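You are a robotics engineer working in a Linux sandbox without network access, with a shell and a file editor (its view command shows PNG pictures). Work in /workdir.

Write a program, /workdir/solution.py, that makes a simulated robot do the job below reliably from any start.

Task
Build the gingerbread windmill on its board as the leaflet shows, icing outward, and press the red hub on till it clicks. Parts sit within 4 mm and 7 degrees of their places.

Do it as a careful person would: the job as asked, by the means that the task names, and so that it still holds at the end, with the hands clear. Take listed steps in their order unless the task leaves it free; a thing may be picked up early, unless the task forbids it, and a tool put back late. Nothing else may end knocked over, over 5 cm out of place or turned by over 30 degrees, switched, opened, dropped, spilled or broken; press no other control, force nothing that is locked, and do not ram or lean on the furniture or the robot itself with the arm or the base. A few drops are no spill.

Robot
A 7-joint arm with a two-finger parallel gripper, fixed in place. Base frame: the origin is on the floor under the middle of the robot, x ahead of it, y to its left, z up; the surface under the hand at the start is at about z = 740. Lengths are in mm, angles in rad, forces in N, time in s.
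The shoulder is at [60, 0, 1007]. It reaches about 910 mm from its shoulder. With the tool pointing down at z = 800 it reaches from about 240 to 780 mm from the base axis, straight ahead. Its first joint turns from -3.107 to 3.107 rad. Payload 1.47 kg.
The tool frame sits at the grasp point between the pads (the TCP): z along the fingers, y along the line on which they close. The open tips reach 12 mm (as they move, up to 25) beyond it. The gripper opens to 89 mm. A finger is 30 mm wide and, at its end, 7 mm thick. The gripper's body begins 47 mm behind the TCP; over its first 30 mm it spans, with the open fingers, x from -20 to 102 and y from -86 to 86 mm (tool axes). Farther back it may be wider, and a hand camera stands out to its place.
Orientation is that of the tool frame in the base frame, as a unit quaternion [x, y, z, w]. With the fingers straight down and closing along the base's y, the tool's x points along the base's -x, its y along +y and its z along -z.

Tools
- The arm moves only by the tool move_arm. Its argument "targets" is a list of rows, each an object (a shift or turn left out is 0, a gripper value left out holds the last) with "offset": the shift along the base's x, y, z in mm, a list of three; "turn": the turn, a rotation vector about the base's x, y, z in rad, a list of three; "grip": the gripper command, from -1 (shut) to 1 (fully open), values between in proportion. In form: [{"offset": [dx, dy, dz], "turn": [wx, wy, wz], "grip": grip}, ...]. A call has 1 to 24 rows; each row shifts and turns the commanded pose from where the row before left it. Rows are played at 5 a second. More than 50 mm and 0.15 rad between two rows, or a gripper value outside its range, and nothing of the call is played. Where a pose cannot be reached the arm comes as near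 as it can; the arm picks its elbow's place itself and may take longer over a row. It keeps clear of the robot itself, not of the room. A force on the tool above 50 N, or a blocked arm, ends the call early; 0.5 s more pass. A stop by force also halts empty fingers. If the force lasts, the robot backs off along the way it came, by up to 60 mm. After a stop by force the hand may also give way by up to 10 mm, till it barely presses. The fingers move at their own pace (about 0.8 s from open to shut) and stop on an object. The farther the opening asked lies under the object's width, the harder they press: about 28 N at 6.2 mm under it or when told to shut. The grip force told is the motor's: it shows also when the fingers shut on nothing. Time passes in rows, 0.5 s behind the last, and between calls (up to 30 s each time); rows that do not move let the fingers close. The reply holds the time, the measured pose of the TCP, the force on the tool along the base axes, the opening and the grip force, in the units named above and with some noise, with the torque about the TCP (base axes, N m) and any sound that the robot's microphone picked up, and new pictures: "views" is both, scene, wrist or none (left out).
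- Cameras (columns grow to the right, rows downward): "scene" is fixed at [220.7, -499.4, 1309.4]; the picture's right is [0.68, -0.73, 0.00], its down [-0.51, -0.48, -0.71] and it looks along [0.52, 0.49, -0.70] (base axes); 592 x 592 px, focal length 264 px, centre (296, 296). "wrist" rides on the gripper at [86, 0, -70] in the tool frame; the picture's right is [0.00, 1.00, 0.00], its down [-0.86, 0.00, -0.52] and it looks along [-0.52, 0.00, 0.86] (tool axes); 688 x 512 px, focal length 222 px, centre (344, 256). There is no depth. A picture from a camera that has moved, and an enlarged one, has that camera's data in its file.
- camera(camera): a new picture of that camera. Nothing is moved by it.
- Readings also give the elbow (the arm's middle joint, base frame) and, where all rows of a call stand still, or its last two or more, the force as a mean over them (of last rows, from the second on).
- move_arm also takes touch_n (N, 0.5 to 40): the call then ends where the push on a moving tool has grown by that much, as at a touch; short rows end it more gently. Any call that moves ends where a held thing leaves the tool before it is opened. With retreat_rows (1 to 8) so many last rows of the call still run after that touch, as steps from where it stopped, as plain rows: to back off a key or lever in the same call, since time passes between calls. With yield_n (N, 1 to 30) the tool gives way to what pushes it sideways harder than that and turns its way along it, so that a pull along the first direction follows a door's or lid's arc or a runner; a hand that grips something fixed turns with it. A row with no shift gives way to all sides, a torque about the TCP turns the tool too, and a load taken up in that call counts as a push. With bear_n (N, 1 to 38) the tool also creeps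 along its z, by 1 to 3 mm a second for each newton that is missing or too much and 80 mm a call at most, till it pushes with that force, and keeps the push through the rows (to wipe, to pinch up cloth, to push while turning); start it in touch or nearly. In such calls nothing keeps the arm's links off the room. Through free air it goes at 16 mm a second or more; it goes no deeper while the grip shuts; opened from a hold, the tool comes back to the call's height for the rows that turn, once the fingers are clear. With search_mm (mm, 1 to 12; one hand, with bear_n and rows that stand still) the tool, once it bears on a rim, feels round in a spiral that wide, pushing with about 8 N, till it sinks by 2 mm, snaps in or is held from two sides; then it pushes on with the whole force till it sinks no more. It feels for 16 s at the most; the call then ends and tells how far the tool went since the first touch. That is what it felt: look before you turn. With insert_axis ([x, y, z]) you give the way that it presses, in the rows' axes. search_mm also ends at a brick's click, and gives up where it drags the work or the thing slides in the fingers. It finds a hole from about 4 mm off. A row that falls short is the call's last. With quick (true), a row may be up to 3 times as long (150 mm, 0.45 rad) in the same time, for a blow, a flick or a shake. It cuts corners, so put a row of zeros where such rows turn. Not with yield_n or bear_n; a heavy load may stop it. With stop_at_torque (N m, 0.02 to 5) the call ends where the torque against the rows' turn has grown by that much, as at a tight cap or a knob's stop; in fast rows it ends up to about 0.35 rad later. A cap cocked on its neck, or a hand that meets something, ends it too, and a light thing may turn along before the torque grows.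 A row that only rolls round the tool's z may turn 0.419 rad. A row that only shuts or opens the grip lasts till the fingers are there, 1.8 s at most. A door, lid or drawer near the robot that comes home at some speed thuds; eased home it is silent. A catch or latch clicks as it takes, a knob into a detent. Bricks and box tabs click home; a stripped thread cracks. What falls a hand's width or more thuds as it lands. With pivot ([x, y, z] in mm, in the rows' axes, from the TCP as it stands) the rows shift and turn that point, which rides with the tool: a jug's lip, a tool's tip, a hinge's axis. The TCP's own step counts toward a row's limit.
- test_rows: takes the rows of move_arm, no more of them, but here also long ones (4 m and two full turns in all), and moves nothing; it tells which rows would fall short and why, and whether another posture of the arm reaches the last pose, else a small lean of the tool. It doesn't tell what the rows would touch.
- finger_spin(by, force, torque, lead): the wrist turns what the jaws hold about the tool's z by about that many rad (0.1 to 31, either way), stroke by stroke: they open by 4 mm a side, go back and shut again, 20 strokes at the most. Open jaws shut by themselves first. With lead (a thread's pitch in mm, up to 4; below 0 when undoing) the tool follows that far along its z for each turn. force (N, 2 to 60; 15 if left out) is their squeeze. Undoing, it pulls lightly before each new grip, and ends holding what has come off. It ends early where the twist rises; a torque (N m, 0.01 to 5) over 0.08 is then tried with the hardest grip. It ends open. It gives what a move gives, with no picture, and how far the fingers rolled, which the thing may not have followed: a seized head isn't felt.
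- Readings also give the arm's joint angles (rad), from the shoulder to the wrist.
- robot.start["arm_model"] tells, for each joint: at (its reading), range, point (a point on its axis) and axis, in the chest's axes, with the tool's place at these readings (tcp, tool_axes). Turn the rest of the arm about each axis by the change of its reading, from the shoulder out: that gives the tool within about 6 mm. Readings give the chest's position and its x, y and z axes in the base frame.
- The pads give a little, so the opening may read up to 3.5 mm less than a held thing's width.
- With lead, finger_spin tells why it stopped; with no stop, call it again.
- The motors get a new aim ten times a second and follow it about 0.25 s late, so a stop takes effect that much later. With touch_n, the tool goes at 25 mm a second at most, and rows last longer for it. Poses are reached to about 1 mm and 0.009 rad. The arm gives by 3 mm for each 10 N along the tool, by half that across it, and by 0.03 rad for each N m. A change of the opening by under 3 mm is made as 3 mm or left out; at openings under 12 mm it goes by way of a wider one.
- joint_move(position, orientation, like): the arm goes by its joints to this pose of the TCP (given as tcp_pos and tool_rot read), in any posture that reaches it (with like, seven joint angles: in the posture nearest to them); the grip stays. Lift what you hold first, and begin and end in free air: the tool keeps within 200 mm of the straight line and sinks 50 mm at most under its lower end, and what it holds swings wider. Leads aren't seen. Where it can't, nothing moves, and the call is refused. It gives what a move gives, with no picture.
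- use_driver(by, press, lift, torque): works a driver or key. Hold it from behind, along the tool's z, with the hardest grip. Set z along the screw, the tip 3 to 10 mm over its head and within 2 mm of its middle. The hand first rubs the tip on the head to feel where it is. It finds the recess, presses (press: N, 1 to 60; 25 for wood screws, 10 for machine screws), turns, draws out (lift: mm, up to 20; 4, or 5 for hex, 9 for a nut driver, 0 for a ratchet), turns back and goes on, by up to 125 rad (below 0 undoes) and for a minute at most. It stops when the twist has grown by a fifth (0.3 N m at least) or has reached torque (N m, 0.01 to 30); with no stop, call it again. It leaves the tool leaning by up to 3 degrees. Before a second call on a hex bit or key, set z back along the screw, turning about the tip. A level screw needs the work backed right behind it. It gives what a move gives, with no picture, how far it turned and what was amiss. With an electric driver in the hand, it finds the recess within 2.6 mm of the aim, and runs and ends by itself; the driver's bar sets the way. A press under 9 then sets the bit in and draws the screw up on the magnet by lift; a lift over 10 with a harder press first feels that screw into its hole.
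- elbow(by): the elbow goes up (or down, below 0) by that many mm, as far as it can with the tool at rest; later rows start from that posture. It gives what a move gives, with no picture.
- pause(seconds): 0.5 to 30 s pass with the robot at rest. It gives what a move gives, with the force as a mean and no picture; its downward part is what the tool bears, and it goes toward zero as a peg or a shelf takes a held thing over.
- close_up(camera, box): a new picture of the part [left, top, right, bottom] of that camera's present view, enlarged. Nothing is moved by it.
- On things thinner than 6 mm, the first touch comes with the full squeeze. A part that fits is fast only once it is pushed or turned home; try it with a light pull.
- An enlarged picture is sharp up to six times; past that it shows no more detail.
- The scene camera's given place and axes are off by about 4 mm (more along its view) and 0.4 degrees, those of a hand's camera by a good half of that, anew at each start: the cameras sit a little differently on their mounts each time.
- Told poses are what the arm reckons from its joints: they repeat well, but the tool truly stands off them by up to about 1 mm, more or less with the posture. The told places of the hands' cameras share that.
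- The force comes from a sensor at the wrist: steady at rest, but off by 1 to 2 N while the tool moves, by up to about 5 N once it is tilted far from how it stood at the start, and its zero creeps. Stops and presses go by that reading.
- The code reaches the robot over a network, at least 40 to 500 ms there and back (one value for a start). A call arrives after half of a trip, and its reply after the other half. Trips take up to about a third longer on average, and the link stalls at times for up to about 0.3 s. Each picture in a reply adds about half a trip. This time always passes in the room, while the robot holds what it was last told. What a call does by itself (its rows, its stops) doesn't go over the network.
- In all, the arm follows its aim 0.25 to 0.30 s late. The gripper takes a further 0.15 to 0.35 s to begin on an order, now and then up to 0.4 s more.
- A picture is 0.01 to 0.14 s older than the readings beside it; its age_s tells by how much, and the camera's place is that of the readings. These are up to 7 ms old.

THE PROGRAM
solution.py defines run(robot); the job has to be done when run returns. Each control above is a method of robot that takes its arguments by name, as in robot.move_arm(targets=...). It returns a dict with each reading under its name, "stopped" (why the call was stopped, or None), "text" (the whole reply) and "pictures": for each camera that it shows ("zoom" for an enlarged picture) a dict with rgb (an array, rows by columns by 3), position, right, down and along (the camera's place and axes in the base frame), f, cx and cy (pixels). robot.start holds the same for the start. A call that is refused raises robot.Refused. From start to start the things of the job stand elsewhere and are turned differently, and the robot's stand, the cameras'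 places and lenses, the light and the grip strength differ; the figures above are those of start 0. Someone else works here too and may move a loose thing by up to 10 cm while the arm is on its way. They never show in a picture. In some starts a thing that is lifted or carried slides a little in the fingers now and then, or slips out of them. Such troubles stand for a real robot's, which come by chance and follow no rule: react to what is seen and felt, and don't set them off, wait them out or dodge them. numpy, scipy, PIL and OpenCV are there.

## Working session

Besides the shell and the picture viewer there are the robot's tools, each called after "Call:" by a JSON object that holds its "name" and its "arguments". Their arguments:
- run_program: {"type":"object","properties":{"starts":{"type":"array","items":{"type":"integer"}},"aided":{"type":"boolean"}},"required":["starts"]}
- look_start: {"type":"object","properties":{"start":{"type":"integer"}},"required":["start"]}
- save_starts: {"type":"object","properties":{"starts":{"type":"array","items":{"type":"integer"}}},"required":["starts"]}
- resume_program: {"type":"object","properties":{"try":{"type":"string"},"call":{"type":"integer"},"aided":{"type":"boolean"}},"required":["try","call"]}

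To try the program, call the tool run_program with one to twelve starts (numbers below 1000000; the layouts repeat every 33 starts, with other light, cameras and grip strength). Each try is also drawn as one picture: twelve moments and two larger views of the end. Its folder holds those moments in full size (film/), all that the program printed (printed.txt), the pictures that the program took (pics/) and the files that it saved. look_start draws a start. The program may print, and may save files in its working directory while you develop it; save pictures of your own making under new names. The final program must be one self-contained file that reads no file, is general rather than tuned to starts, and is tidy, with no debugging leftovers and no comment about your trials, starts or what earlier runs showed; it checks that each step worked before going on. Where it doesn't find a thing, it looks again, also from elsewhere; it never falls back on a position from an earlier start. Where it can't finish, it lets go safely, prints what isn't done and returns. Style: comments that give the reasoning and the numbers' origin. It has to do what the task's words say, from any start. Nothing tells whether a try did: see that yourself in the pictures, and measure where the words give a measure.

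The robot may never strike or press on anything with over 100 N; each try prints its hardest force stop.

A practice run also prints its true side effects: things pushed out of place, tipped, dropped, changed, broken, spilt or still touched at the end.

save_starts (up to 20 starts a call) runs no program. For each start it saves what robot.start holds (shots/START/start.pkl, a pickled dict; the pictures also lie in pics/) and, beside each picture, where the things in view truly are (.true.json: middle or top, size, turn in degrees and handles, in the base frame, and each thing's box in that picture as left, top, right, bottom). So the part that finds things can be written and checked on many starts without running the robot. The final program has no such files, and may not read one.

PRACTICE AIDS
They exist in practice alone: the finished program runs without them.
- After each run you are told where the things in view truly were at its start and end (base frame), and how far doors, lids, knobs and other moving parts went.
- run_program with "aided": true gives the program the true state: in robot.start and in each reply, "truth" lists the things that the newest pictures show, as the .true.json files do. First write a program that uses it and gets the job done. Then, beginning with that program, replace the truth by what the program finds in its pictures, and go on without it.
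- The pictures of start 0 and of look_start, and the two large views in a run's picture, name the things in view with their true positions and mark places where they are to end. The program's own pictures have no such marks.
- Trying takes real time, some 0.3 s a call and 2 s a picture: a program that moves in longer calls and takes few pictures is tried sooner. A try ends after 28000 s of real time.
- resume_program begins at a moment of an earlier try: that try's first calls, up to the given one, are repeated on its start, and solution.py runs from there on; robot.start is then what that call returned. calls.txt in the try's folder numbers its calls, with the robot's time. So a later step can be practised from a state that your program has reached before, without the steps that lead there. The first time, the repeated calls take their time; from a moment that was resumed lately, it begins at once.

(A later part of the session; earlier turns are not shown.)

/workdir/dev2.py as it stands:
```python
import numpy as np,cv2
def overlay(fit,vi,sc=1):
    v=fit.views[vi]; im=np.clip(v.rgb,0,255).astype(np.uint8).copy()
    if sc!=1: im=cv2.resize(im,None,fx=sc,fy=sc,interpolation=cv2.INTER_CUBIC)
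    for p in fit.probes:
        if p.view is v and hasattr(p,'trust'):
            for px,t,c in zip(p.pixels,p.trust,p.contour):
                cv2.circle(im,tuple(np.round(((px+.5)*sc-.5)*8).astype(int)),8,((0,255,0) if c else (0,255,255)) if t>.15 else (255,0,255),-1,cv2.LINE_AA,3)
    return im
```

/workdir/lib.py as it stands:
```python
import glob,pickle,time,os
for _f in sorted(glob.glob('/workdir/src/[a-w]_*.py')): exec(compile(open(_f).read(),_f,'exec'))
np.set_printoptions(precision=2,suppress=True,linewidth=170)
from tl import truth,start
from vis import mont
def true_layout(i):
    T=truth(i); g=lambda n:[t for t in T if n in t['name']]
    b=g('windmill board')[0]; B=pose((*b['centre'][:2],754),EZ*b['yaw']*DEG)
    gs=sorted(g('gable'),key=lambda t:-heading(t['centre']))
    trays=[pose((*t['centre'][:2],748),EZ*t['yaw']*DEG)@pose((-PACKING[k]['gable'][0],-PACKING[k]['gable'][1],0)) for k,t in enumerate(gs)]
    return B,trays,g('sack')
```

```bash
cd /workdir; cat src/j_survey.py; cat devh.py s4.py mk.py
```

```text
# -------------------------------------------------------- surveying the table

BOARD_TOP, TRAY_TOP = TABLE + 14, TABLE + 8
# Bearings (degrees) and distance from the shoulder of the spots from which the whole table is looked over.
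SWEEPS = ((-35, 25, 85), 400), ((115, 55, -5, -65), 480), ((-50, 10, 70), 300)


class Survey:
    """Finds the board, the trays with their parts, the leaflet and the sacks, and finds things again."""

    def __init__(self, rig):
        self.rig = rig
        self.board, self.trays, self.parts = Body("board", SOLIDS["board"], np.eye(4)), [], []
        self.astray = set()     # the parts that no rack or seat holds in a known pose

    def begin(self):
        rig, views = self.rig, []
        rig.jaws(89)
        rig.glide((shifted(rig.tool, EZ * max(1, TABLE + 370 - rig.tool[2, 3])), 45))
        for sweep in SWEEPS:
            views += self.sweep(*sweep)
            rig.things, self.trays = [self.board], []
            if self.find_board(views, rig.arm.shoulder, 900) and self.find_trays(views) and self.find_leaflet(views):
                break
        if not self.trays:
            raise Trouble("the board and the two trays were not found")
        for spot in self.likely_spots("sack", views, 2):
            self.add(Body("sack", SOLIDS["sack"], pose((*spot[:2], TABLE))))
        self.calibrate()
        self.fit_trays(views, spread((3, 3, 0.5), (0, 0, 1)))

    def add(self, part):
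        self.parts.append(part)
        self.rig.things.append(part)
        return part

    def riders(self, base):
        """A tray or the board, and all that stands on it."""
        return [thing for thing in self.rig.things if thing.rides_on(base)]

    # Looking

    def sweep(self, bearings, radius):
        """Look down from 500 mm, which is above all that stands on the table."""
        rig, views = self.rig, []
        for bearing in bearings:
            spot = rig.arm.shoulder * (1, 1, 0) + level(bearing * DEG) * radius + EZ * TABLE
            if rig.visit([rig.aimed(spot, 0, -slope, 500) for slope in (6, 12, 18, 24)]):
                views.append(rig.picture())
        return views

    def look_round(self, spot, size):
        """Pictures of all within `size` of a spot, from three sides and by the scene camera."""
        rig, views = self.rig, []
        area = spot + size * np.array(list(itertools.product((-1, 1), (-1, 1), (-0.2, 0.7))))
        for bank in (22, 0, -22):
            if rig.visit([rig.aimed(spot, 0, slope, distance, bank)
                          for distance in size + np.array([130, 230, 330]) for slope in (0, -15, 15, -30, 30, 42)], 50):
                if not rig.held and rig.opening < 80:       # open fingers hide less
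                    rig.jaws(89)
                views.append(rig.picture(area))
        return views + [rig.picture(area, rig.scene)]

    def balance(self, views):
        """The board's icing tells the colour of the light; the tints are given for icing at a grey of 185."""
        icing = np.vstack([view.rgb[view.render([self.board] + view.robot)[2] == STUFFS.index("icing")] for view in views])
        if len(icing) > 500:
            cast = np.float32(np.median(icing, 0) / 185)
            views[0].mount.white = views[0].mount.white * cast
            for view in views:
                view.rgb /= cast

    # The large things

    def find_board(self, views, centre, reach):
        rig, board, riders = self.rig, self.board, self.riders(self.board)
        chart = Chart(views, lambda view: [t for t in rig.hiding(view) if t not in riders], centre, reach, 6)
        built = [("bread", apply(t.place, t.solid.cloud[::12]), 0.2) for t in riders if t.name in ("wall", "gable")]
        for _, board.place in chart.search(board_marks() + built, BOARD_TOP, 120, 2):
            if not self.trays:
                self.balance(views)
            if rig.fit(views, riders, {board: spread((5, 5, 1), (0, 0, 2))}).support[board] > 0.4:
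                return True
        return False

    def board_stays(self, view):
        """Whether a picture shows the board where it was, if it shows enough of it."""
        before = self.board.place
        fit = self.rig.fit([view], self.riders(self.board), {self.board: spread((3, 3, 1), (0, 0, 1))})
        (shift, turn), self.board.place = gap(before, self.board.place), before
        return fit.length[self.board] < 300 or (fit.support[self.board] > 0.4 and shift < 5 and turn < 2 * DEG)

    def follow_board(self):
        """Find the board again, with all that stands on it; someone may have moved it by up to 100 mm."""
        before = self.board.place
        if not self.find_board(self.look_round(before[:3, 3], 270), before[:3, 3], 330):
            self.board.place = before
            raise Trouble("the board was not found again")

    def find_trays(self, views):
        """The two trays look much alike, so they are told apart as a pair."""
        rig = self.rig
        chart = Chart(views, rig.hiding, self.board.at()[:3, 3], 750, 8)
        found = [chart.search(tray_marks(packing), TRAY_TOP, 72, 2, 250) for packing in PACKING]
        pair = max((p for p in itertools.product(*found) if gap(p[0][1], p[1][1])[0] > 250),
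                   key=lambda p: p[0][0] + p[1][0])
        if min(score for score, _ in pair) < 0.9:
            return False
        self.trays, self.parts = [Body("tray", solid, place) for solid, (_, place) in zip(TRAYS, pair)], []
        rig.things += self.trays
        for tray, packing in zip(self.trays, PACKING):
            for kind in packing:
                self.add(Body(kind, SOLIDS[kind], rack_pose(packing, kind), tray))
        self.fit_trays(views, spread((6, 6, 1), (0, 0, 2.5)))
        return True

    def fit_trays(self, views, doubt):
        for tray in self.trays:
            self.rig.fit(views, self.riders(tray), {tray: doubt})

    def find_leaflet(self, views):
        """The leaflet stands near the board, and in the arm's way."""
        rig, found = self.rig, []
        chart = Chart(views, rig.hiding, self.board.at()[:3, 3], 750, 8)
        for score, place in chart.search(leaflet_marks(), TRAY_TOP, 72, 3, 150):
            if gap(place, self.board.at())[0] < 450:
                leaflet = Body("leaflet", LEAFLET, place)
                fit = rig.fit(views, [leaflet], {leaflet: spread((15, 10, 1), (0, 0, 3))})
                if fit.support[leaflet] > 0.45:
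                    found.append((score + fit.support[leaflet] * min(1, fit.length[leaflet] / 400), leaflet))
        if found:
            rig.things.append(max(found, key=lambda f: f[0])[1])
        return bool(found)

    def calibrate(self):
        """The cameras' true places: the bare board must lie still when seen from all sides."""
        rig, board = self.rig, self.board
        for _ in range(3):
            views, sides, middle = [], [], board.at()[:3, 3]
            for turn, slope, bank in ((0, 15, 0), (0, -15, 35), (90, -31, 0), (180, -31, 0), (-90, -31, 0), (0, -15, -35)):
                if rig.visit([rig.aimed(middle, turn + aside, slope + lean, distance, bank)
                              for distance in (220, 280) for aside, lean in ((0, 0), (30, 0), (-30, 0), (0, 15), (0, -15))]):
                    if len(views) in (1, 3):
                        sides.append(rig.picture(apply(board.at(), board.solid.corners), rig.scene))
                    views.append(rig.picture())
            before = board.place
            rig.fit(views, [board], {board: spread((4, 4, 1.5), (0.1, 0.1, 1)), rig.wrist: spread(2.5, 0.25)}, passes=4)
            if len(views) > 3 and all(self.board_stays(view) for view in views):
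                self.balance(sides)
                if rig.fit(sides, [board], {rig.scene: spread((4, 4, 6), 0.4)}).support[board] > 0.4:
                    return
            rig.wrist.place, board.place = MOUNT, before
            self.follow_board()
        raise Trouble("the board was not seen well enough to set up the cameras")

    # Loose parts

    def base_under(self, point):
        """The tray or the board that lies under a point; None for the bare table."""
        return next((base for base in self.trays + [self.board]
                     if np.all(np.abs(apply(inv(base.at()), point)[:2]) < base.solid.high[:2] + 3)), None)

    def likely_spots(self, kind, views, count, but=None):
        """Where on the whole table a part of this kind may be."""
        hull = Hull(views, lambda view: [t for t in self.rig.hiding(view) if t is not but], kind,
                    self.board.at()[:3, 3], 750, 54, 6)
        spots = []
        while len(spots) < count and (places := hull.search(1, 0)):
            spots.append(apply(places[0], hull.solid.middle))
            hull.score[np.linalg.norm((hull.grid - spots[-1])[..., :2], axis=-1) < 24] = -0.3
        return spots

    def make_out(self, part, spot, guesses=()):
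        """Look closely round a spot, and give the part the pose there that explains most of its contour."""
        rig, found, before = self.rig, [], part.place
        views = self.look_round(np.r_[spot[:2], TRAY_TOP], 150)
        hull = Hull(views, lambda view: [t for t in rig.hiding(view) if t is not part], part.name, spot, 240, 200, 4)
        batches = [look_alikes(part.name, place) for place in hull.search(4, 25 if part.name in AXES else 9)]
        for batch in batches[:1] + [guesses] + batches[1:]:
            for part.place in batch:
                if rig.fit(views, [part], {part: spread(4, 8)}).support[part] > 0.3:
                    fit = rig.fit(views, [part], {part: spread(2, 4)})
                    if fit.shows(part) and fit.length[part] > 60:
                        found.append((fit.merit(part), fit.support[part], part.place))
            if any(support > 0.7 for _, support, _ in found):
                break
        part.place = max(found, key=lambda f: f[0])[2] if found else before
        return bool(found)

    def locate(self, part, spot, guesses=()):
        """Find a loose part: near a spot first, then all over the table."""
        part.place, part.parent = part.at(), None
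        views, sweeps, spots = [], list(SWEEPS), [spot]
        while not any(self.make_out(part, spot, guesses) for spot in spots):
            if not sweeps:
                raise Trouble(f"a {part.name} was not found")
            views += self.sweep(*sweeps.pop(0))
            spots, guesses = self.likely_spots(part.name, views, 2, part), ()
        part.place = righted(part.name, part.place, self.rig.inward(part.place))
        self.astray.add(part)
        part.parent = self.base_under(apply(part.place, part.solid.middle))
        if part.parent:
            part.place = inv(part.parent.at()) @ part.place

# ======== development harness (not part of the final program)
import pickle, time, base64, traceback, re, zlib
from PIL import Image
np.set_printoptions(precision=2, suppress=True, linewidth=200)
DEV = dict(n=0, fits=0, t=0, save=True)

class Spy:
    def __init__(s, robot): s.r = robot; s.start = robot.start; s.Refused = robot.Refused
    def __getattr__(s, name):
        f = getattr(s.r, name)
        def call(**k):
            r = f(**k); DEV['n'] += 1; DEV['t'] = r.get('t', DEV['t']); DEV['last'] = r
            txt = [l for l in r['text'].split('\n') if not re.match(r'(t|tcp_pos|tool_rot|ft_force|torque|opening|finger_force|joint angles|elbow|chest \w+):', l)]
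            extra = set(r) - {'t', 'tcp_pos', 'tool_rot', 'ft_force', 'torque', 'opening', 'finger_force', 'joint angles', 'elbow', 'chest position', 'chest axes', 'stopped', 'text', 'pictures', 'mean force', 'truth', 'taken', "joints allow a turn about the tool's z of"}
            extra = {k for k in extra if 'times' not in k and 'stopped in' not in k}
            if extra: print('   #%d %s keys' % (DEV['n'], name), {k: r[k] for k in extra})
            if DEV.get('text'): print('   #%d %s t %.1f' % (DEV['n'], name, DEV['t']), [l for l in txt if not re.match('mean force|joints allow', l)])
            if 'ft_force' in r and name not in ('close_up', 'camera'):
                F = np.array(r['ft_force'])
                odd = [l for l in txt if re.search('sound|click|thud|crack|short|stop|left|slid', l, re.I)]
                if r['stopped'] or odd or np.linalg.norm(F) > 3 or DEV.get('all'):
                    print('   #%d %s F' % (DEV['n'], name), F, 'open %.1f' % r['opening'], ' | '.join(odd or [str(r['stopped'])]).replace('the force on the tool changed by as much as was asked', 'TOUCH@').split('@')[0][:150])
            return r
        return call

def overlay(fit, vi):
    v = fit.views[vi]; im = np.clip(v.rgb, 0, 255).astype(np.uint8).copy()
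    for p in fit.probes:
        if p.view is v and hasattr(p, 'trust'):
            for px, t, c in zip(p.pixels, p.trust, p.contour):
                cv2.circle(im, tuple(np.round(px * 8).astype(int)), 6, ((0, 255, 0) if c else (0, 255, 255)) if t > .15 else (255, 0, 255), -1, cv2.LINE_AA, 3)
    return im

_fit = Rig.fit
def fit_(self, views, seen, free, **o):
    was = {b: b.place for b in free}; t = time.process_time()
    DEV['fits'] += 1
    again = len(seen) == 1 and len(views) > 2 and DEV.get('lastviews') is views; DEV['lastviews'] = views
    save = DEV['save'] and not again
    if save: keep_fit('fit%03d.pkl' % DEV['fits'], self, views, seen, free)
    f = _fit(self, views, seen, free, **o)
    d = lambda b: ' '.join('%.1f' % x for x in twist(inv(was[b]) @ b.place) * [1, 1, 1, 57.3, 57.3, 57.3])
    main = set(free) | {seen[0]}
    big = lambda b: np.abs(twist(inv(was[b]) @ b.place) * [1, 1, 1, 57.3, 57.3, 57.3]).max() > .9
    if not again or f.support[seen[0]] > .45: print('  fit%d #%d' % (DEV['fits'], DEV['n']), '; '.join('%s[%s]' % (b.name, d(b)) for b in free if big(b) or b.name == 'hold' or b is seen[0]), '| sup', ' '.join('%s %.2f/%d c%.2f' % (b.name, f.support[b], f.length[b], f.cover[b]) for b in seen[:2]), '%.1fs' % (time.process_time() - t))
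    if save and views: Image.fromarray(np.hstack([np.pad(overlay(f, k), ((0, 592 - views[k].size[1]), (0, 0), (0, 0))) for k in range(len(views))[-3:]])).save('fit%03d.jpg' % DEV['fits'], quality=88)
    return f
Rig.fit = fit_

def solid_key(s):
    for k, v in list(SOLIDS.items()) + [('tray0', TRAYS[0]), ('tray1', TRAYS[1]), ('leaflet', LEAFLET)]:
        if v is s: return k

def keep_fit(name, rig, views, seen, free):
    B = list(dict.fromkeys(rig.things + list(seen) + list(free) + [rig.hold, rig.wrist, rig.scene]))
    ix = lambda b: b if b is None or b is HAND else B.index(b)
    pickle.dump(dict(bodies=[(b.name, solid_key(b.solid), b.place, ix(b.parent)) for b in B], things=[ix(b) for b in rig.things], seen=[ix(b) for b in seen], free={ix(b): s for b, s in free.items()},
                     views=[(cv2.imencode('.jpg', np.clip(v.rgb * .7, 0, 255).astype(np.uint8), [1, 97, cv2.IMWRITE_JPEG_SAMPLING_FACTOR, cv2.IMWRITE_JPEG_SAMPLING_FACTOR_444])[1], v.f, v.centre, ix(v.mount), v.tool, [(b.solid.faces, b.parent) for b in v.robot]) for v in views]), open(name, 'wb'))

def dump(job):
    rig = job.rig; ix = lambda b: None if b is None else rig.things.index(b)
    sv = job.survey
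    return dict(n=DEV['n'], start={k: v for k, v in DEV['start'].items() if k in ('arm_model', 'chest position', 'chest axes')},
                cams={c.name: (c.f, c.size, c.place, c.white) for c in (rig.wrist, rig.scene)},
                things=[(b.name, solid_key(b.solid), b.place, ix(b.parent)) for b in rig.things], board=ix(sv.board),
                trays=[ix(b) for b in sv.trays], parts=[ix(b) for b in sv.parts], built={k: ix(b) for k, b in job.built.items()}, sounds=rig.sounds)

def restore(robot, S):
    st = dict(robot.start); st.update(S['start']); st['pictures'] = {n: dict(f=c[0], cx=c[1][0] / 2, cy=c[1][1] / 2, rgb=np.zeros((c[1][1], c[1][0], 3), np.uint8), position=EX, right=EX, along=EZ) for n, c in S['cams'].items()}
    robot.start = DEV['start'] = st; job = Job(robot); rig = job.rig; sv = job.survey; DEV['n'] = S['n']
    so = dict(SOLIDS, tray0=TRAYS[0], tray1=TRAYS[1], leaflet=LEAFLET)
    T = rig.things = [Body(n, so[k], p) for n, k, p, _ in S['things']]
    for b, (_, _, _, par) in zip(T, S['things']): b.parent = None if par is None else T[par]
    for c in (rig.wrist, rig.scene): c.place, c.white = S['cams'][c.name][2:]
    sv.board = T[S['board']]
    sv.trays, sv.parts, job.built = [T[i] for i in S['trays']], [T[i] for i in S['parts']], {k: T[i] for k, i in S['built'].items()}
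    rig.sounds = S.get('sounds', ['snap'] if 'left roof' in job.built else [])
    return job

def wrap(cls, name, say):
    f = getattr(cls, name)
    def g(self, *a, **k):
        msg = say(self, *a, **k)
        if msg: print(msg)
        return f(self, *a, **k)
    setattr(cls, name, g)

def at_choose(job, seats):
    if job.rig.held is None:
        job.rig.read(job.rig.robot.pause(seconds=0.5)); job.rig.settled = True
        pickle.dump(dump(job), open('state_%d.pkl' % DEV['n'], 'wb'))
    return '== %s at call %d t %.0f' % (seats[0].name if len(seats) == 1 else seats[0].kind, DEV['n'], DEV['t'])
wrap(Job, 'choose', at_choose)
tl = lambda T: np.degrees(np.arccos(np.clip(-T[2, 2], -1, 1)))
wrap(Job, 'take', lambda j, part, g, s, *a: ' take %s w%.0f g %.2f at %s depth %.0f cost %.2f tilt %.0f q %s' % (part.name, g.width, g.cost, g.pose[:3, 3], g.depth, s.cost, tl(s.berth.pose @ g.pose), s.q))
wrap(Job, 'put', lambda j, seat, g, s, *a: ' put %s cost %.2f tilt %.0f q %s' % (seat.name, s.cost, tl(s.berth.pose @ g.pose), s.q))

wrap(Job, 'present', lambda j, seat: ' PRESENT')
_adv = Job.advance
def adv(j, *a):
    left = _adv(j, *a); print('   left %.1f open %.1f' % (left, j.rig.opening)); return left
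Job.advance = adv
_wedge = Job.wedge
def wedge_(j, sack, goal):
    r = _wedge(j, sack, goal); print('   wedge short %.1f open %.1f grip %.1f' % (j.rig.tool[2, 3] - goal[2, 3], j.rig.opening, j.rig.grip)); return r
Job.wedge = wedge_
wrap(Job, 'slide_board', lambda j, seat: ' SLIDE BOARD for %s #%d' % (seat.name, DEV['n']))
_loc = Survey.locate
def loc_(s, p, *a):
    _loc(s, p, *a); T = p.at(); print('   found at', apply(T, p.solid.middle).round(), 'y', T[:3, 1], 'z', T[:3, 2], p.parent and p.parent.name)
Survey.locate = loc_
def inject(job, when):
    "dev only: let go part way through a swing"
    rig = job.rig; sw = Rig.swing; seen = collections.Counter(); rnd = np.random.default_rng(int(rig.tool[0, 3] * 100) + len(STATE))
    def swing(s, goal, q, depth=0):
        p = s.held
        if p and depth == 0 and gap(s.tool, goal)[0] > 120 and not seen[p]:
            seen[p] += 1
            if when(p, rnd):
                mid = s.q + (q - s.q) * rnd.uniform(.1, .9); sw(s, s.arm.forward(mid[None])[0][0], mid)
                print(' INJECT drop', p.name, apply(p.at(s.tool), p.solid.middle).round()); w = s.opening
                s.robot.move_arm(targets=[dict(grip=(w + 22) / 44.5 - 1)] + [{}] * 4); s.jaws(0)
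        sw(s, goal, q, depth)
    Rig.swing = swing
def report(job):
    out = []
    for n, p in job.built.items():
        d = inv(SEATS[n].pose) @ p.place
        out.append('%s %s %.0f' % (n, (SEATS[n].pose[:3, :3] @ (apply(d, p.solid.middle) - p.solid.middle)).round(1), gap(d, np.eye(4))[1] / DEG))
    print('BUILT', '; '.join(out).replace('  ', ' '))
_run = globals().get('run')
_Job = Job
wrap(Survey, 'locate', lambda s, p, spot, *a: ' LOCATE %s near %s #%d' % (p.name, spot.round(), DEV['n']))
wrap(Survey, 'follow_board', lambda s: ' FOLLOW BOARD #%d' % DEV['n'])
wrap(Job, 'inspect', lambda j: at_choose(j, [SEATS['stick']._replace(name='inspect')]))
def run(robot):
    global Job
    robot = Spy(robot); DEV['start'] = robot.start
    job = restore(robot, pickle.loads(zlib.decompress(base64.b64decode(STATE)))) if STATE else _Job(robot)
    DEV['job'] = job
    if STATE: job.survey.begin = lambda: None
    def whole():
        global Job
        Job = lambda r: job
        _run(robot)
    try:
        script(job, whole)
    except Exception:
        try: job.rig.picture(); job.rig.picture(apply(job.board.at(), job.board.solid.corners * 2), job.rig.scene); job.rig.picture(None, job.rig.scene)
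        except Exception: pass
        print('\n'.join(l for l in traceback.format_exc().split('\n') if '~~' not in l and '^^' not in l)[-900:])
    report(job)
    print('END call', DEV['n'], 't', DEV['t'])
    for l in SUMMARY[-12:]: _print(l)
    _print(' ' * max(0, 2600 - sum(len(l) for l in SUMMARY[-12:])))
SUMMARY = []; _print = print
def print(*a):
    s = ' '.join(str(x) for x in a); _print(s)
    if re.match('Trying|Giving|Not done|The |END|Traceback', s): SUMMARY.append(s[:100] if s[:5] != 'Trace' else s[-500:])
def script(job, whole):
    whole()
# mk.py script.py [state.pkl] : build a development solution.py
import sys,glob,base64,zlib
s=''.join(open(f).read() for f in sorted(glob.glob('/workdir/src/[a-w]_*.py')))
st=base64.b64encode(zlib.compress(open(sys.argv[2],'rb').read())).decode() if len(sys.argv)>2 else ''
open('/workdir/solution.py','w').write(s+open('/workdir/devh.py').read()+'\nSTATE = %r\n'%st+open(sys.argv[1]).read())
```

```bash
cd /workdir; cat src/d_vision.py; cat rf.py
```

```text
# -------------------------------------------------------------------- vision

# The wrist camera's given place on the tool: x is the picture's right, z its line of sight.
MOUNT = frame((86, 0, -70), EY, (-0.5164, 0, 0.8563))
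HAND = "hand"       # parent of all that rides with the tool


class Body:
    """A solid (or a camera's mount) with a pose in its parent's frame."""

    def __init__(self, name, solid, place, parent=None):
        self.name, self.solid, self.place, self.parent = name, solid, place, parent

    def at(self, tool=None):
        if self.parent is None:
            return self.place
        return (tool if self.parent is HAND else self.parent.at(tool)) @ self.place

    def rides_on(self, other):
        return self is other or (isinstance(self.parent, Body) and self.parent.rides_on(other))


class Camera(Body):
    """A camera's place, its lens and the colour that white has in its pictures."""

    def __init__(self, name, picture):
        told = frame(picture["position"], picture["right"], picture["along"])
        super().__init__(name, None, *((MOUNT, HAND) if name == "wrist" else (told, None)))
        self.f, self.size, self.white = picture["f"], np.array(picture["rgb"].shape[1::-1]), np.ones(3)


class View:
    """A picture, with the tool's pose and what there was of the robot to hide things when it was taken."""

    def __init__(self, picture, mount, tool, robot):
        self.rgb = picture["rgb"].astype(np.float32) / np.float32(mount.white)
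        self.f, self.centre = picture["f"], np.array([picture["cx"], picture["cy"]])
        self.size = np.array(self.rgb.shape[1::-1])
        self.mount, self.tool, self.robot = mount, tool, robot

    def camera(self):
        return self.mount.at(self.tool)

    def project(self, points):
        """Pixel coordinates (whole numbers are pixel middles) and depths of base-frame points."""
        p = apply(inv(self.camera()), points)
        depth = np.maximum(p[..., 2], 1.0)
        return p[..., :2] / depth[..., None] * self.f + self.centre - 0.5, p[..., 2]

    def inside(self, pixels, depth, margin=3):
        return (depth > 15) & np.all((pixels > margin) & (pixels < self.size - 1 - margin), -1)

    def sample(self, image, pixels):
        pixels = pixels.astype(np.float32)
        return cv2.remap(image, pixels[..., 0], pixels[..., 1], cv2.INTER_LINEAR, borderMode=cv2.BORDER_REPLICATE)

    def render(self, bodies):
        """For each pixel: 1 / depth, the index of the body seen there (else -1) and its stuff."""
        near = np.zeros(self.size[::-1], np.float32)
        owner = np.full(self.size[::-1], -1, np.int16)
        stuffs = np.zeros(self.size[::-1], np.uint8)
        into_camera = inv(self.camera())
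        for index, body in enumerate(bodies):
            T, solid = into_camera @ body.at(self.tool), body.solid
            corners = apply(T, solid.corners)
            if corners[:, 2].min() > 5:
                box = corners[:, :2] / corners[:, 2:] * self.f + self.centre
                if np.any(box.max(0) < 0) or np.any(box.min(0) > self.size):
                    continue
            normals = solid.normals @ T[:3, :3].T
            offsets = np.sum(normals * apply(T, solid.anchors), 1)
            for k in np.flatnonzero(offsets < -1e-3):
                loops = [apply(T, loop) for loop in solid.faces[k][0]]
                if loops[0][:, 2].min() < 5:
                    continue
                loops = [p[:, :2] / p[:, 2:] * self.f + self.centre - 0.5 for p in loops]
                every = np.vstack(loops)
                low = np.maximum(every.min(0), 0).astype(int)
                high = np.minimum(every.max(0) + 2, self.size).astype(int)
                if np.any(high <= low):
                    continue
                mask = np.zeros((high - low)[::-1], np.uint8)
                cv2.fillPoly(mask, [np.round((p - low) * 8).astype(np.int32) for p in loops], 1, shift=3)
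                u, v = ((np.arange(low[i], high[i]) + 0.5 - self.centre[i]) / self.f for i in (0, 1))
                n = normals[k] / offsets[k]
                face = np.minimum(n[0] * u + n[1] * v[:, None] + n[2], self.nearest(solid.faces[k][0][0], T))
                window = np.s_[low[1]:high[1], low[0]:high[0]]
                front = (mask > 0) & (face > near[window])
                near[window][front] = face[front]
                owner[window][front] = index
                stuffs[window][front] = STUFFS.index(solid.faces[k][2])
        return near, owner, stuffs

    @staticmethod
    def nearest(loop, T):
        return 1 / (loop @ T[2, :3] + T[2, 3]).min()


def likeness(rgb, stuff):
    """How well colours (0 to 1) pass for a stuff; shading changes the ratios of the channels little."""
    logs = np.log(np.maximum(rgb, 0) + 6)
    tint = np.stack([logs[..., 0] - logs[..., 1], logs[..., 1] - logs[..., 2], logs.max(-1)], -1)
    low, high = TINT_LOW[stuff], TINT_HIGH[stuff]
    off = np.maximum(np.maximum(low - tint, tint - high), 0) / (0.08, 0.10, 0.25)
    return np.exp(-0.5 * np.sum(off ** 2, -1))


class Probes:
    """Points on the edges of a body that a view should show, and how to look for them."""

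    def __init__(self, view, body, near, count=900):
        self.view, self.body = view, body
        solid, T = body.solid, body.at(view.tool)
        eye = apply(inv(T), view.camera()[:3, 3])
        sight = unit(eye - (solid.a + solid.b) / 2)
        facing = np.sum(solid.n * sight, 1), np.sum(solid.m * sight, 1)
        contour = (facing[0] > 0) != (facing[1] > 0)
        crease = solid.sharp & (np.minimum(*facing) > 0.1)
        # Decor lies on a biscuit's faces, and cannot be made out when these are seen at under 12 degrees.
        edges = np.flatnonzero((contour | crease) & ~(solid.decor & (sight[:, 1] * np.sign(solid.a[:, 1]) < 0.2)))
        length = np.linalg.norm(solid.b - solid.a, axis=1)
        number = np.ceil(length[edges] / max(1.2, length[edges].sum() / count)).astype(int)
        edge = np.repeat(edges, number)
        share = np.concatenate([(np.arange(n) + 0.5) / n for n in number])
        span = length[edge] / np.repeat(number, number)
        local = solid.a[edge] + (solid.b - solid.a)[edge] * share[:, None]
        along = unit(solid.b - solid.a)[edge]
        # The way across the edge, square to the line of sight and pointing off the body.
        across = np.cross(along, unit(local - eye))
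        slant = np.linalg.norm(across, axis=1)
        across *= np.where(np.sum(across * (solid.n + solid.m)[edge], 1) < 0, -1, 1)[:, None]
        pixels, depth = view.project(apply(T, local))
        normal = across @ (view.camera()[:3, :3].T @ T[:3, :3]).T
        normal = normal[:, :2] / (np.linalg.norm(normal[:, :2], axis=1, keepdims=True) + 1e-9)
        # A point is hidden where the picture is nearer on either side of its edge.
        sides = [view.sample(near, (pixels + normal * side)[None])[0] for side in (-2.5, 2.5)]
        hidden = 1 / (np.minimum(*sides) + 1e-9) < depth - 1.0 - 3 * depth / view.f
        crowded = 1 / (sides[1] + 1e-9) < depth - 4.0 - 12 * depth / view.f
        keep = view.inside(pixels, depth) & ~hidden & ~crowded & (slant > 0.12)
        self.edge, self.share, self.local = edge[keep], share[keep], local[keep]
        self.pixels, self.depth, self.normal = pixels[keep], depth[keep], normal[keep]
        self.contour, self.stuff = contour[self.edge], solid.stuff[self.edge]
        self.span = (span * slant)[keep]
        self.points = apply(T, self.local)

    def gradient(self):
        """Pixels that each point moves across its edge for a millimetre along the base's axes."""
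        ray = (self.pixels + 0.5 - self.view.centre) / self.view.f
        g = np.c_[self.normal, -np.sum(self.normal * ray, 1)] * (self.view.f / self.depth)[:, None]
        return g @ self.view.camera()[:3, :3].T

    def jacobian(self, free):
        """The same for small shifts and turns of each free body, in that body's own frame."""
        g, blocks = self.gradient(), []
        for body in free:
            sign = int(self.body.rides_on(body)) - int(self.view.mount.rides_on(body))
            T = body.at(self.view.tool)
            blocks += [sign * g @ T[:3, :3], sign * np.cross(self.points - T[:3, 3], g) @ T[:3, :3]]
        return np.hstack(blocks)

    def scan(self, reach, steps=20):
        """Rate how much the picture looks like each point's edge, up to `reach` pixels to either side."""
        self.step = max(0.7, reach / steps)
        image = cv2.GaussianBlur(self.view.rgb, (0, 0), max(0.8, 0.7 * self.step))
        self.offsets = np.arange(-steps, steps + 1) * self.step
        line = np.arange(-steps - 3, steps + 4)[:, None] * self.step * self.normal[:, None] + self.pixels[:, None]
        tangent = self.normal[:, None, ::-1] * (1, -1) * max(1.5, self.step)
        colour = sum(self.view.sample(image, line + tangent * k) for k in (-1, 0, 1)) / 3
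        bright = (colour[:, :-6] + colour[:, 6:]).mean(-1) / 2
        self.slope = np.linalg.norm(colour[:, 4:-2] - colour[:, 2:-4], axis=-1)
        contrast = self.slope / (bright + 25)
        stuff = self.stuff[:, None]
        inner, outer = likeness(colour[:, :-6], stuff), likeness(colour[:, 6:], stuff)
        # A crease has the same stuff on both sides. Piping is too thin to show its full colour,
        # but is lighter than its ground if white, and darker if red.
        fitting = np.where(self.contour[:, None], inner * (1 - 0.45 * outer), 0.7 * inner * outer)
        lighter = (colour[:, 2:-4] - colour[:, 4:-2])[..., 2] > 0
        for name, light in (("white piping", True), ("red piping", False)):
            fitting = np.where(stuff == STUFFS.index(name), (lighter == light) * (0.3 + 0.7 * inner), fitting)
        padded = np.pad(self.slope, ((0, 0), (1, 1)), mode="edge")
        before, after = padded[:, :-2], padded[:, 2:]
        peak = (self.slope > before) & (self.slope > after)
        self.rating = peak * fitting * contrast ** 2 / (contrast ** 2 + 0.09 ** 2)
        self.places = self.offsets + self.step * peak * (after - before) / (2 * (2 * self.slope - before - after) + 1e-6)

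    def match(self, expected, width):
        """The best edge near where each point is expected: its offset, and the trust in it (0 to 1)."""
        rating = self.rating * np.exp(-0.5 * ((self.places - expected[:, None]) / width[:, None]) ** 2)
        best = rating.argmax(1)[:, None]
        return np.take_along_axis(self.places, best, 1)[:, 0], np.take_along_axis(rating, best, 1)[:, 0]

    def score(self, expected, width):
        """How well each row of expected offsets meets the edges; `width` is in pixels."""
        spread = np.exp(-0.5 * (np.arange(-6, 7) * self.step / max(width, 0.8 * self.step)) ** 2)
        padded = np.pad(self.rating, ((0, 0), (7, 7)))
        smooth = np.max([w * padded[:, k:k + len(self.offsets) + 2] for k, w in enumerate(spread)], 0)
        smooth[:, [0, -1]] = 0
        index = np.clip(np.round((expected - self.offsets[0]) / self.step) + 1, 0, len(self.offsets) + 1)
        return smooth[np.arange(len(smooth)), index.astype(int)] @ self.span


class Fit:
    """Moves bodies till their edges lie on those in the pictures.

    `free` gives, for each body that may move, the spread (six numbers, in its own frame) of what
    is known about its pose. `seen` are the bodies whose edges count, `hiding(view)` all that may
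    stand in the way. Afterwards `support[body]` is the share of a body's contour that was found,
    `length[body]` how much of it was in sight, `cover[body]` the share of its area that has
    the right colour, and `spread[body]` the doubt that is left.
    """

    def __init__(self, views, seen, free, hiding, search=True, passes=3):
        self.views, self.seen, self.free, self.hiding = views, seen, list(free), hiding
        self.sigma = np.maximum(np.concatenate([free[body] for body in self.free]), 1e-5)
        self.prior = [body.place for body in self.free]
        self.cov = np.diag(self.sigma ** 2)
        self.support = {body: 0.0 for body in seen}
        self.length, self.cover = dict(self.support), dict(self.support)
        for number in range(passes):
            if not self.look(wide=number == 0):
                break
            self.settle(self.search() if search and number == 0 else np.zeros(len(self.sigma)))
        doubt = np.sqrt(np.diag(self.cov)).reshape(-1, 6)
        self.spread = dict(zip(self.free, doubt))

    def merit(self, body):
        """The length of contour that was found, less that which was not."""
        return (2 * self.support[body] - 1) * self.length[body]

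    def shows(self, body):
        """Whether the body is there. Piping, blurred, takes the right colour from up to 70 % of an iced face."""
        return self.support[body] > 0.45 and self.cover[body] > (0.25 if body.solid.decor.any() else 0.5)

    def look(self, wide):
        self.probes, right, area = [], 0, 0
        for view in self.views:
            near, owner, stuffs = view.render(self.seen + [b for b in self.hiding(view) if b not in self.seen])
            shown = (owner >= 0) & (owner < len(self.seen))
            right = right + np.bincount(owner[shown], likeness(view.rgb[shown], stuffs[shown]), len(self.seen))
            area = area + np.bincount(owner[shown], minlength=len(self.seen))
            for body in self.seen:
                probes = Probes(view, body, near)
                if len(probes.edge) >= 6:
                    probes.J = probes.jacobian(self.free)
                    doubt = np.sqrt(((probes.J * self.sigma) ** 2).sum(1))
                    probes.scan(3 * np.percentile(doubt, 75) if wide else 1.5 * view.f / np.median(probes.depth))
                    self.probes.append(probes)
        self.cover = dict(zip(self.seen, right / (area + 30)))
        return bool(self.probes)

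    def search(self, draws=900):
        """Body after body: the best of many poses drawn from its prior, then again and again round the best."""
        random, step = np.random.default_rng(0), np.zeros(len(self.sigma))
        for first in range(0, len(step), 6):
            own = np.s_[first:first + 6]
            sigma, moving = self.sigma[own], [p for p in self.probes if p.J[:, own].any()]
            # Edges that wait for no later body are the surest guide, if there are enough of them.
            probes = [p for p in moving if not p.J[:, first + 6:].any()]
            probes = probes if sum(p.span.sum() for p in probes) > 150 else moving
            if not probes or sigma.max() < 0.5:
                continue
            tries = random.normal(size=(draws, 6)) * sigma * np.linspace(0, 1.5, draws)[:, None]
            for narrow in (0.35, 0.2, 0.12, 0.06, 0.03):
                score = sum(p.score(p.J @ step + tries @ p.J[:, own].T, narrow * p.offsets[-1] / 3) for p in probes)
                # A step of one spread has to gain 2 mm of edge, and a 250th of all that is found.
                score -= (2 + 0.004 * score.max()) * np.sum((tries / sigma) ** 2, 1)
                best = tries[np.argsort(-score)[:30]]
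                steps = random.normal(size=tries.shape) * sigma * narrow * random.uniform(0.2, 1.5, (draws, 1))
                tries = np.vstack([best, (np.repeat(best, draws // 30, 0) + steps)[30:]])
            step[own] = tries[0]
        return step

    def settle(self, step):
        """Weighted least squares, with ever less patience for edges that lie off."""
        moved = np.concatenate([twist(inv(T) @ body.place) for T, body in zip(self.prior, self.free)])
        for patience in (2.5, 2.0, 1.6, 1.3, 1.0, 1.0):
            normal, right = np.diag(self.sigma ** -2.0), -moved / self.sigma ** 2
            for p in self.probes:
                # An edge is good to some 0.2 mm or half a pixel, and its errors persist over some 8 mm.
                error = np.hypot(0.2 * p.view.f / p.depth, 0.5 * p.step / 0.7)
                p.found, p.trust = p.match(p.J @ step, 1.3 * patience * error)
                weight = p.trust * p.span / 8 / error ** 2
                # Glare and rounded edges swell or shrink a whole contour by as much, so that tells nothing.
                swell = weight * p.contour
                pull = p.J.T * weight - np.outer(p.J.T @ swell, swell) / (swell.sum() + np.median(error) ** -2)
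                normal += pull @ p.J
                right += pull @ p.found
            step = np.linalg.solve(normal, right)
        self.cov = np.linalg.inv(normal)
        for body, d in zip(self.free, step.reshape(-1, 6)):
            body.place = body.place @ pose(d[:3], d[3:])
        for body in self.seen:
            own = [p for p in self.probes if p.body is body]
            self.length[body] = sum(p.span @ p.contour for p in own)
            found = sum((p.span * p.contour) @ np.minimum(p.trust / 0.3, 1) for p in own)
            self.support[body] = found / (self.length[body] + 1e-6)

# replay of saved fits
from lib import *
from dev2 import overlay
SO=dict(SOLIDS,tray0=TRAYS[0],tray1=TRAYS[1],leaflet=LEAFLET)
class R:
    def __init__(s,f):
        D=pickle.load(open(f,'rb')); B=s.B=[Body(n,SO.get(k),p) for n,k,p,_ in D['bodies']]
        for b,(_,_,_,par) in zip(B,D['bodies']): b.parent=None if par is None else HAND if isinstance(par,str) else B[par]
        s.things=[B[i] for i in D['things']]; s.seen=[B[i] for i in D['seen']]; s.free={B[i]:v for i,v in D['free'].items()}; s.was={b:b.place for b in B}; s.views=[]
        for im,f,c,m,tool,rob in D['views']:
            v=View.__new__(View); v.rgb=cv2.imdecode(im,1).astype(np.float32)/.7; v.f,v.centre,v.mount,v.tool=f,c,B[m],tool; v.size=np.array(v.rgb.shape[1::-1]); v.robot=[]
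            for faces,par in rob:
                so=Solid(); so.faces=faces; P=np.vstack([x[0][0] for x in faces]); so.edges=[(p,p,EX,EX,'hand',False,False) for p in P]; v.robot.append(Body('r',so.done(),np.eye(4),HAND if par else None))
            s.views.append(v)
        s.by={b.name:b for b in B}
    def reset(s):
        for b,p in s.was.items(): b.place=p
    def fit(s,vi=None,seen=None,free=None,reset=True,**o):
        if reset: s.reset()
        free=free or s.free; s.f=Fit(s.views if vi is None else [s.views[i] for i in vi],seen or s.seen,free,lambda v:s.things+v.robot,**o)
        return '; '.join('%s%s'%(b.name,twist(inv(s.was[b])@b.place)*[1,1,1,57.3,57.3,57.3]) for b in free)+' sup '+' '.join('%s %.2f/c%.2f'%(b.name,s.f.support[b],s.f.cover[b]) for b in s.f.seen)
```

```bash
cd /workdir; grep -n "" runs/036_start41/printed.txt | sed -n '/call 177/,+75p' | cut -c1-220; ls runs/036_start41 | head -5
```

```text
91:== front gable at call 177 t 372
92: take gable w7 g 0.28 at [ 11.13   0.   139.28] depth 31 cost 0.03 tilt 30 q [1.18 0.89 0.15 1.08 0.42 0.97 1.84]
93:  fit77 #183 tray[0.1 -0.4 -0.1 -0.1 -0.0 0.0] | sup tray 0.62/1343 c0.96 gable 0.90/353 c0.85 0.4s
94: put front gable cost 0.04 tilt 30 q [0.56 0.1  0.08 2.2  0.61 1.01 1.07]
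95:  fit78 #192 board[0.1 0.2 0.3 -0.0 0.0 0.0] | sup board 0.69/1906 c0.97 wall 0.84/870 c0.67 0.4s
96:  fit79 #192 scene[0.2 -1.0 -3.6 -0.0 -0.0 -0.1]; hold[1.9 -0.9 1.3 1.6 0.1 1.7] | sup gable 0.79/1476 c0.81 board 0.66/4512 c0.99 0.8s
97:  fit80 #192 hold[1.6 -1.4 1.7 1.5 0.4 2.1] | sup gable 0.80/1472 c0.81 0.3s
98:  fit81 #192 hold[-0.8 -0.5 0.4 -0.1 0.6 0.6] | sup gable 0.82/1485 c0.81 0.3s
99:  fit82 #192 hold[-2.3 -1.4 -5.2 1.6 0.3 2.1] | sup gable 0.79/1471 c0.81 0.3s
100:  fit83 #192 hold[-0.8 -0.5 0.4 -0.1 0.7 0.6] | sup gable 0.82/1484 c0.81 0.3s
101:  fit84 #192 hold[-0.0 -0.7 -3.6 2.4 -1.0 1.8] | sup gable 0.57/1488 c0.81 0.3s
102:  fit85 #192 hold[-0.3 -0.1 0.3 0.5 -0.3 0.4] | sup gable 0.57/1482 c0.80 0.3s
103:  fit86 #192 hold[1.3 -0.2 -2.0 2.1 -0.7 1.1] | sup gable 0.48/1545 c0.81 0.3s
104:  fit87 #192 hold[-0.8 -0.2 1.0 0.7 0.2 0.7] | sup gable 0.46/1531 c0.80 0.3s
105:Trying again: the gable may have slid in the fingers
106: PRESENT
107:  fit88 #196 scene[-0.8 -0.3 -1.3 -0.0 0.0 -0.0]; hold[1.6 0.1 -0.5 0.5 -0.4 -0.6] | sup gable 0.63/1637 c0.82 board 0.66/2576 c0.99 0.6s
108:  fit89 #196 hold[1.8 0.3 -0.6 0.5 -0.6 -0.8] | sup gable 0.63/1640 c0.82 0.3s
109:  fit90 #196 hold[-0.0 0.1 -0.0 -0.0 -0.0 -0.1] | sup gable 0.63/1642 c0.83 0.3s
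110:  fit91 #196 hold[-2.2 0.3 -7.6 0.5 -0.6 -0.8] | sup gable 0.63/1640 c0.82 0.3s
111:  fit92 #196 hold[-0.0 0.1 -0.0 -0.0 -0.0 -0.1] | sup gable 0.63/1641 c0.83 0.3s
112:  fit93 #196 hold[-0.5 0.5 -5.3 0.8 -0.9 -0.7] | sup gable 0.40/1688 c0.78 0.3s
113:  fit94 #196 hold[-5.7 -0.2 -9.2 -0.3 0.3 -0.2] | sup gable 0.62/1642 c0.82 0.3s
114:  fit95 #196 hold[-5.1 1.0 0.4 0.9 3.3 -0.9] | sup gable 0.34/1725 c0.72 0.3s
115:  fit96 #196 hold[-0.3 0.2 0.1 0.1 0.2 -0.2] | sup gable 0.34/1725 c0.71 0.3s
116:  fit97 #200 board[0.8 0.4 0.0 -0.0 -0.0 -0.2] | sup board 0.69/1840 c0.97 wall 0.89/797 c0.70 0.3s
117:  fit98 #200 hold[-0.4 0.1 0.1 -0.4 -0.2 0.4] | sup gable 0.80/1495 c0.81 board 0.68/4429 c0.99 0.8s
118:  fit99 #200 hold[-0.7 -0.0 0.2 -0.5 -0.0 0.5] | sup gable 0.80/1495 c0.81 0.3s
119:  fit100 #200 hold[-0.1 -0.1 0.1 -0.0 0.1 0.1] | sup gable 0.80/1501 c0.82 0.3s
120:  fit101 #200 hold[-4.6 -0.0 -6.8 -0.4 -0.1 0.5] | sup gable 0.80/1493 c0.81 0.3s
121:  fit102 #200 hold[-0.1 -0.1 0.1 -0.0 0.1 0.1] | sup gable 0.80/1501 c0.81 0.3s
122:  fit103 #200 hold[-1.9 0.9 -5.5 0.2 -1.4 0.1] | sup gable 0.57/1505 c0.80 0.3s
123:  fit104 #200 hold[0.1 0.1 -0.1 0.2 -0.2 -0.0] | sup gable 0.55/1505 c0.80 0.3s
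124:  fit105 #200 hold[-1.2 1.2 -5.0 0.2 -1.6 -0.0] | sup gable 0.46/1556 c0.80 0.3s
125:  fit106 #200 hold[-0.5 0.1 -0.4 -0.0 0.3 0.0] | sup gable 0.48/1547 c0.80 0.3s
126:  fit107 #204 hold[-0.2 -0.1 -0.1 -0.1 0.1 -0.0] | sup gable 0.78/1472 c0.88 board 0.69/4371 c0.99 0.8s
127:  fit108 #204 hold[-0.4 -0.2 -0.0 -0.2 0.3 0.1] | sup gable 0.78/1474 c0.88 0.3s
128:  fit109 #204 hold[-0.0 -0.0 0.0 -0.0 0.0 0.0] | sup gable 0.78/1476 c0.88 0.3s
129:  fit110 #204 hold[-4.4 -0.2 -7.0 -0.2 0.2 0.1] | sup gable 0.77/1479 c0.88 0.3s
130:  fit111 #204 hold[-0.1 -0.1 0.0 -0.1 0.1 0.0] | sup gable 0.78/1475 c0.88 0.3s
131:  fit112 #204 hold[-2.2 0.6 -5.2 0.3 -0.7 -0.5] | sup gable 0.57/1482 c0.89 0.3s
132:  fit113 #204 hold[0.2 0.2 -0.2 0.1 -0.2 -0.2] | sup gable 0.57/1481 c0.89 0.3s
133:  fit114 #204 hold[-1.9 1.2 -2.5 0.5 0.1 -0.7] | sup gable 0.46/1516 c0.88 0.3s
134:  fit115 #204 hold[-0.0 0.2 -0.1 0.1 -0.1 -0.4] | sup gable 0.47/1513 c0.88 0.4s
135:   #207 move_arm F [-0.4  0.  -0.5] open 6.4 stopped in row 5: TOUCH
136:   #208 move_arm F [-0.7  0.4  0.6] open 6.4 stopped in row 3: TOUCH
137:   left 97.9 open 6.4
138: PRESENT
139:  fit116 #214 hold[0.9 0.0 -0.3 0.2 -0.6 -0.4] | sup gable 0.64/1653 c0.83 board 0.66/2489 c0.99 0.7s
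140:  fit117 #214 hold[1.1 0.1 -0.5 0.1 -0.8 -0.5] | sup gable 0.63/1600 c0.83 0.3s
141:  fit118 #214 hold[-0.0 0.1 -0.0 -0.0 -0.0 -0.1] | sup gable 0.63/1601 c0.83 0.3s
142:  fit119 #214 hold[-3.0 0.1 -7.4 0.1 -0.8 -0.5] | sup gable 0.63/1600 c0.83 0.3s
143:  fit120 #214 hold[-0.0 0.1 -0.0 -0.0 -0.0 -0.1] | sup gable 0.63/1601 c0.83 0.3s
144:  fit121 #214 hold[-1.9 0.4 -4.7 0.8 -0.7 -0.2] | sup gable 0.38/1690 c0.77 0.3s
145:  fit122 #214 hold[-5.2 -0.4 -9.5 -0.6 -0.1 -0.3] | sup gable 0.63/1656 c0.83 0.3s
146:  fit123 #214 hold[2.1 0.5 -3.4 0.5 -2.6 -0.5] | sup gable 0.33/1710 c0.72 0.3s
147:  fit124 #214 hold[1.8 0.0 -1.0 0.1 -1.2 -0.1] | sup gable 0.34/1712 c0.72 0.3s
148:  fit125 #218 board[-0.1 -0.4 -0.0 -0.0 0.0 -0.1] | sup board 0.70/1973 c0.96 wall 0.90/883 c0.70 0.3s
149:  fit126 #218 hold[-1.1 0.1 0.8 -0.1 -0.4 0.4] | sup gable 0.80/1495 c0.81 board 0.68/4580 c0.98 0.8s
150:  fit127 #218 hold[-1.6 -0.2 1.1 -0.2 -0.1 0.6] | sup gable 0.81/1503 c0.82 0.3s
151:  fit128 #218 hold[-0.2 -0.2 0.1 -0.1 0.3 0.1] | sup gable 0.81/1506 c0.82 0.3s
152:  fit129 #218 hold[1.0 0.8 2.3 0.4 -1.4 0.2] | sup gable 0.58/1506 c0.81 0.3s
153:  fit130 #218 hold[0.1 0.1 -0.0 0.1 -0.1 -0.0] | sup gable 0.57/1503 c0.81 0.3s
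154:  fit131 #218 hold[-3.1 0.7 -4.5 0.5 -1.4 0.2] | sup gable 0.58/1504 c0.81 0.3s
155:  fit132 #218 hold[0.1 0.1 -0.1 0.1 -0.1 -0.0] | sup gable 0.57/1503 c0.81 0.3s
156:  fit133 #218 hold[-1.6 1.1 -2.2 0.6 -1.5 0.1] | sup gable 0.46/1548 c0.80 0.3s
157:  fit134 #218 hold[-2.1 -0.0 -2.4 0.1 0.3 0.1] | sup gable 0.48/1545 c0.80 0.3s
158:  fit135 #222 hold[0.5 0.0 -0.4 -0.2 0.1 -0.0] | sup gable 0.79/1421 c0.88 board 0.70/4396 c0.99 0.8s
159:  fit136 #222 hold[0.7 0.1 -0.6 -0.3 0.1 -0.1] | sup gable 0.79/1421 c0.88 0.3s
160:  fit137 #222 hold[0.0 0.0 -0.1 -0.0 0.0 -0.0] | sup gable 0.78/1423 c0.88 0.3s
161:  fit138 #222 hold[-3.3 0.1 -7.5 -0.3 0.0 -0.1] | sup gable 0.79/1418 c0.88 0.3s
162:  fit139 #222 hold[-0.0 0.0 -0.1 -0.0 0.1 0.0] | sup gable 0.78/1422 c0.88 0.3s
163:  fit140 #222 hold[-0.9 0.8 -5.5 0.6 -1.4 -0.8] | sup gable 0.56/1482 c0.89 0.3s
164:  fit141 #222 hold[0.1 0.2 -0.1 0.2 -0.2 -0.1] | sup gable 0.55/1478 c0.89 0.3s
165:  fit142 #222 hold[0.4 1.2 -3.1 0.9 -1.4 -0.9] | sup gable 0.46/1505 c0.88 0.3s
166:  fit143 #222 hold[-0.5 0.2 0.1 0.2 0.1 -0.1] | sup gable 0.46/1510 c0.88 0.3s
calls.txt
film
film.png
fit001.jpg
fit001.pkl
```

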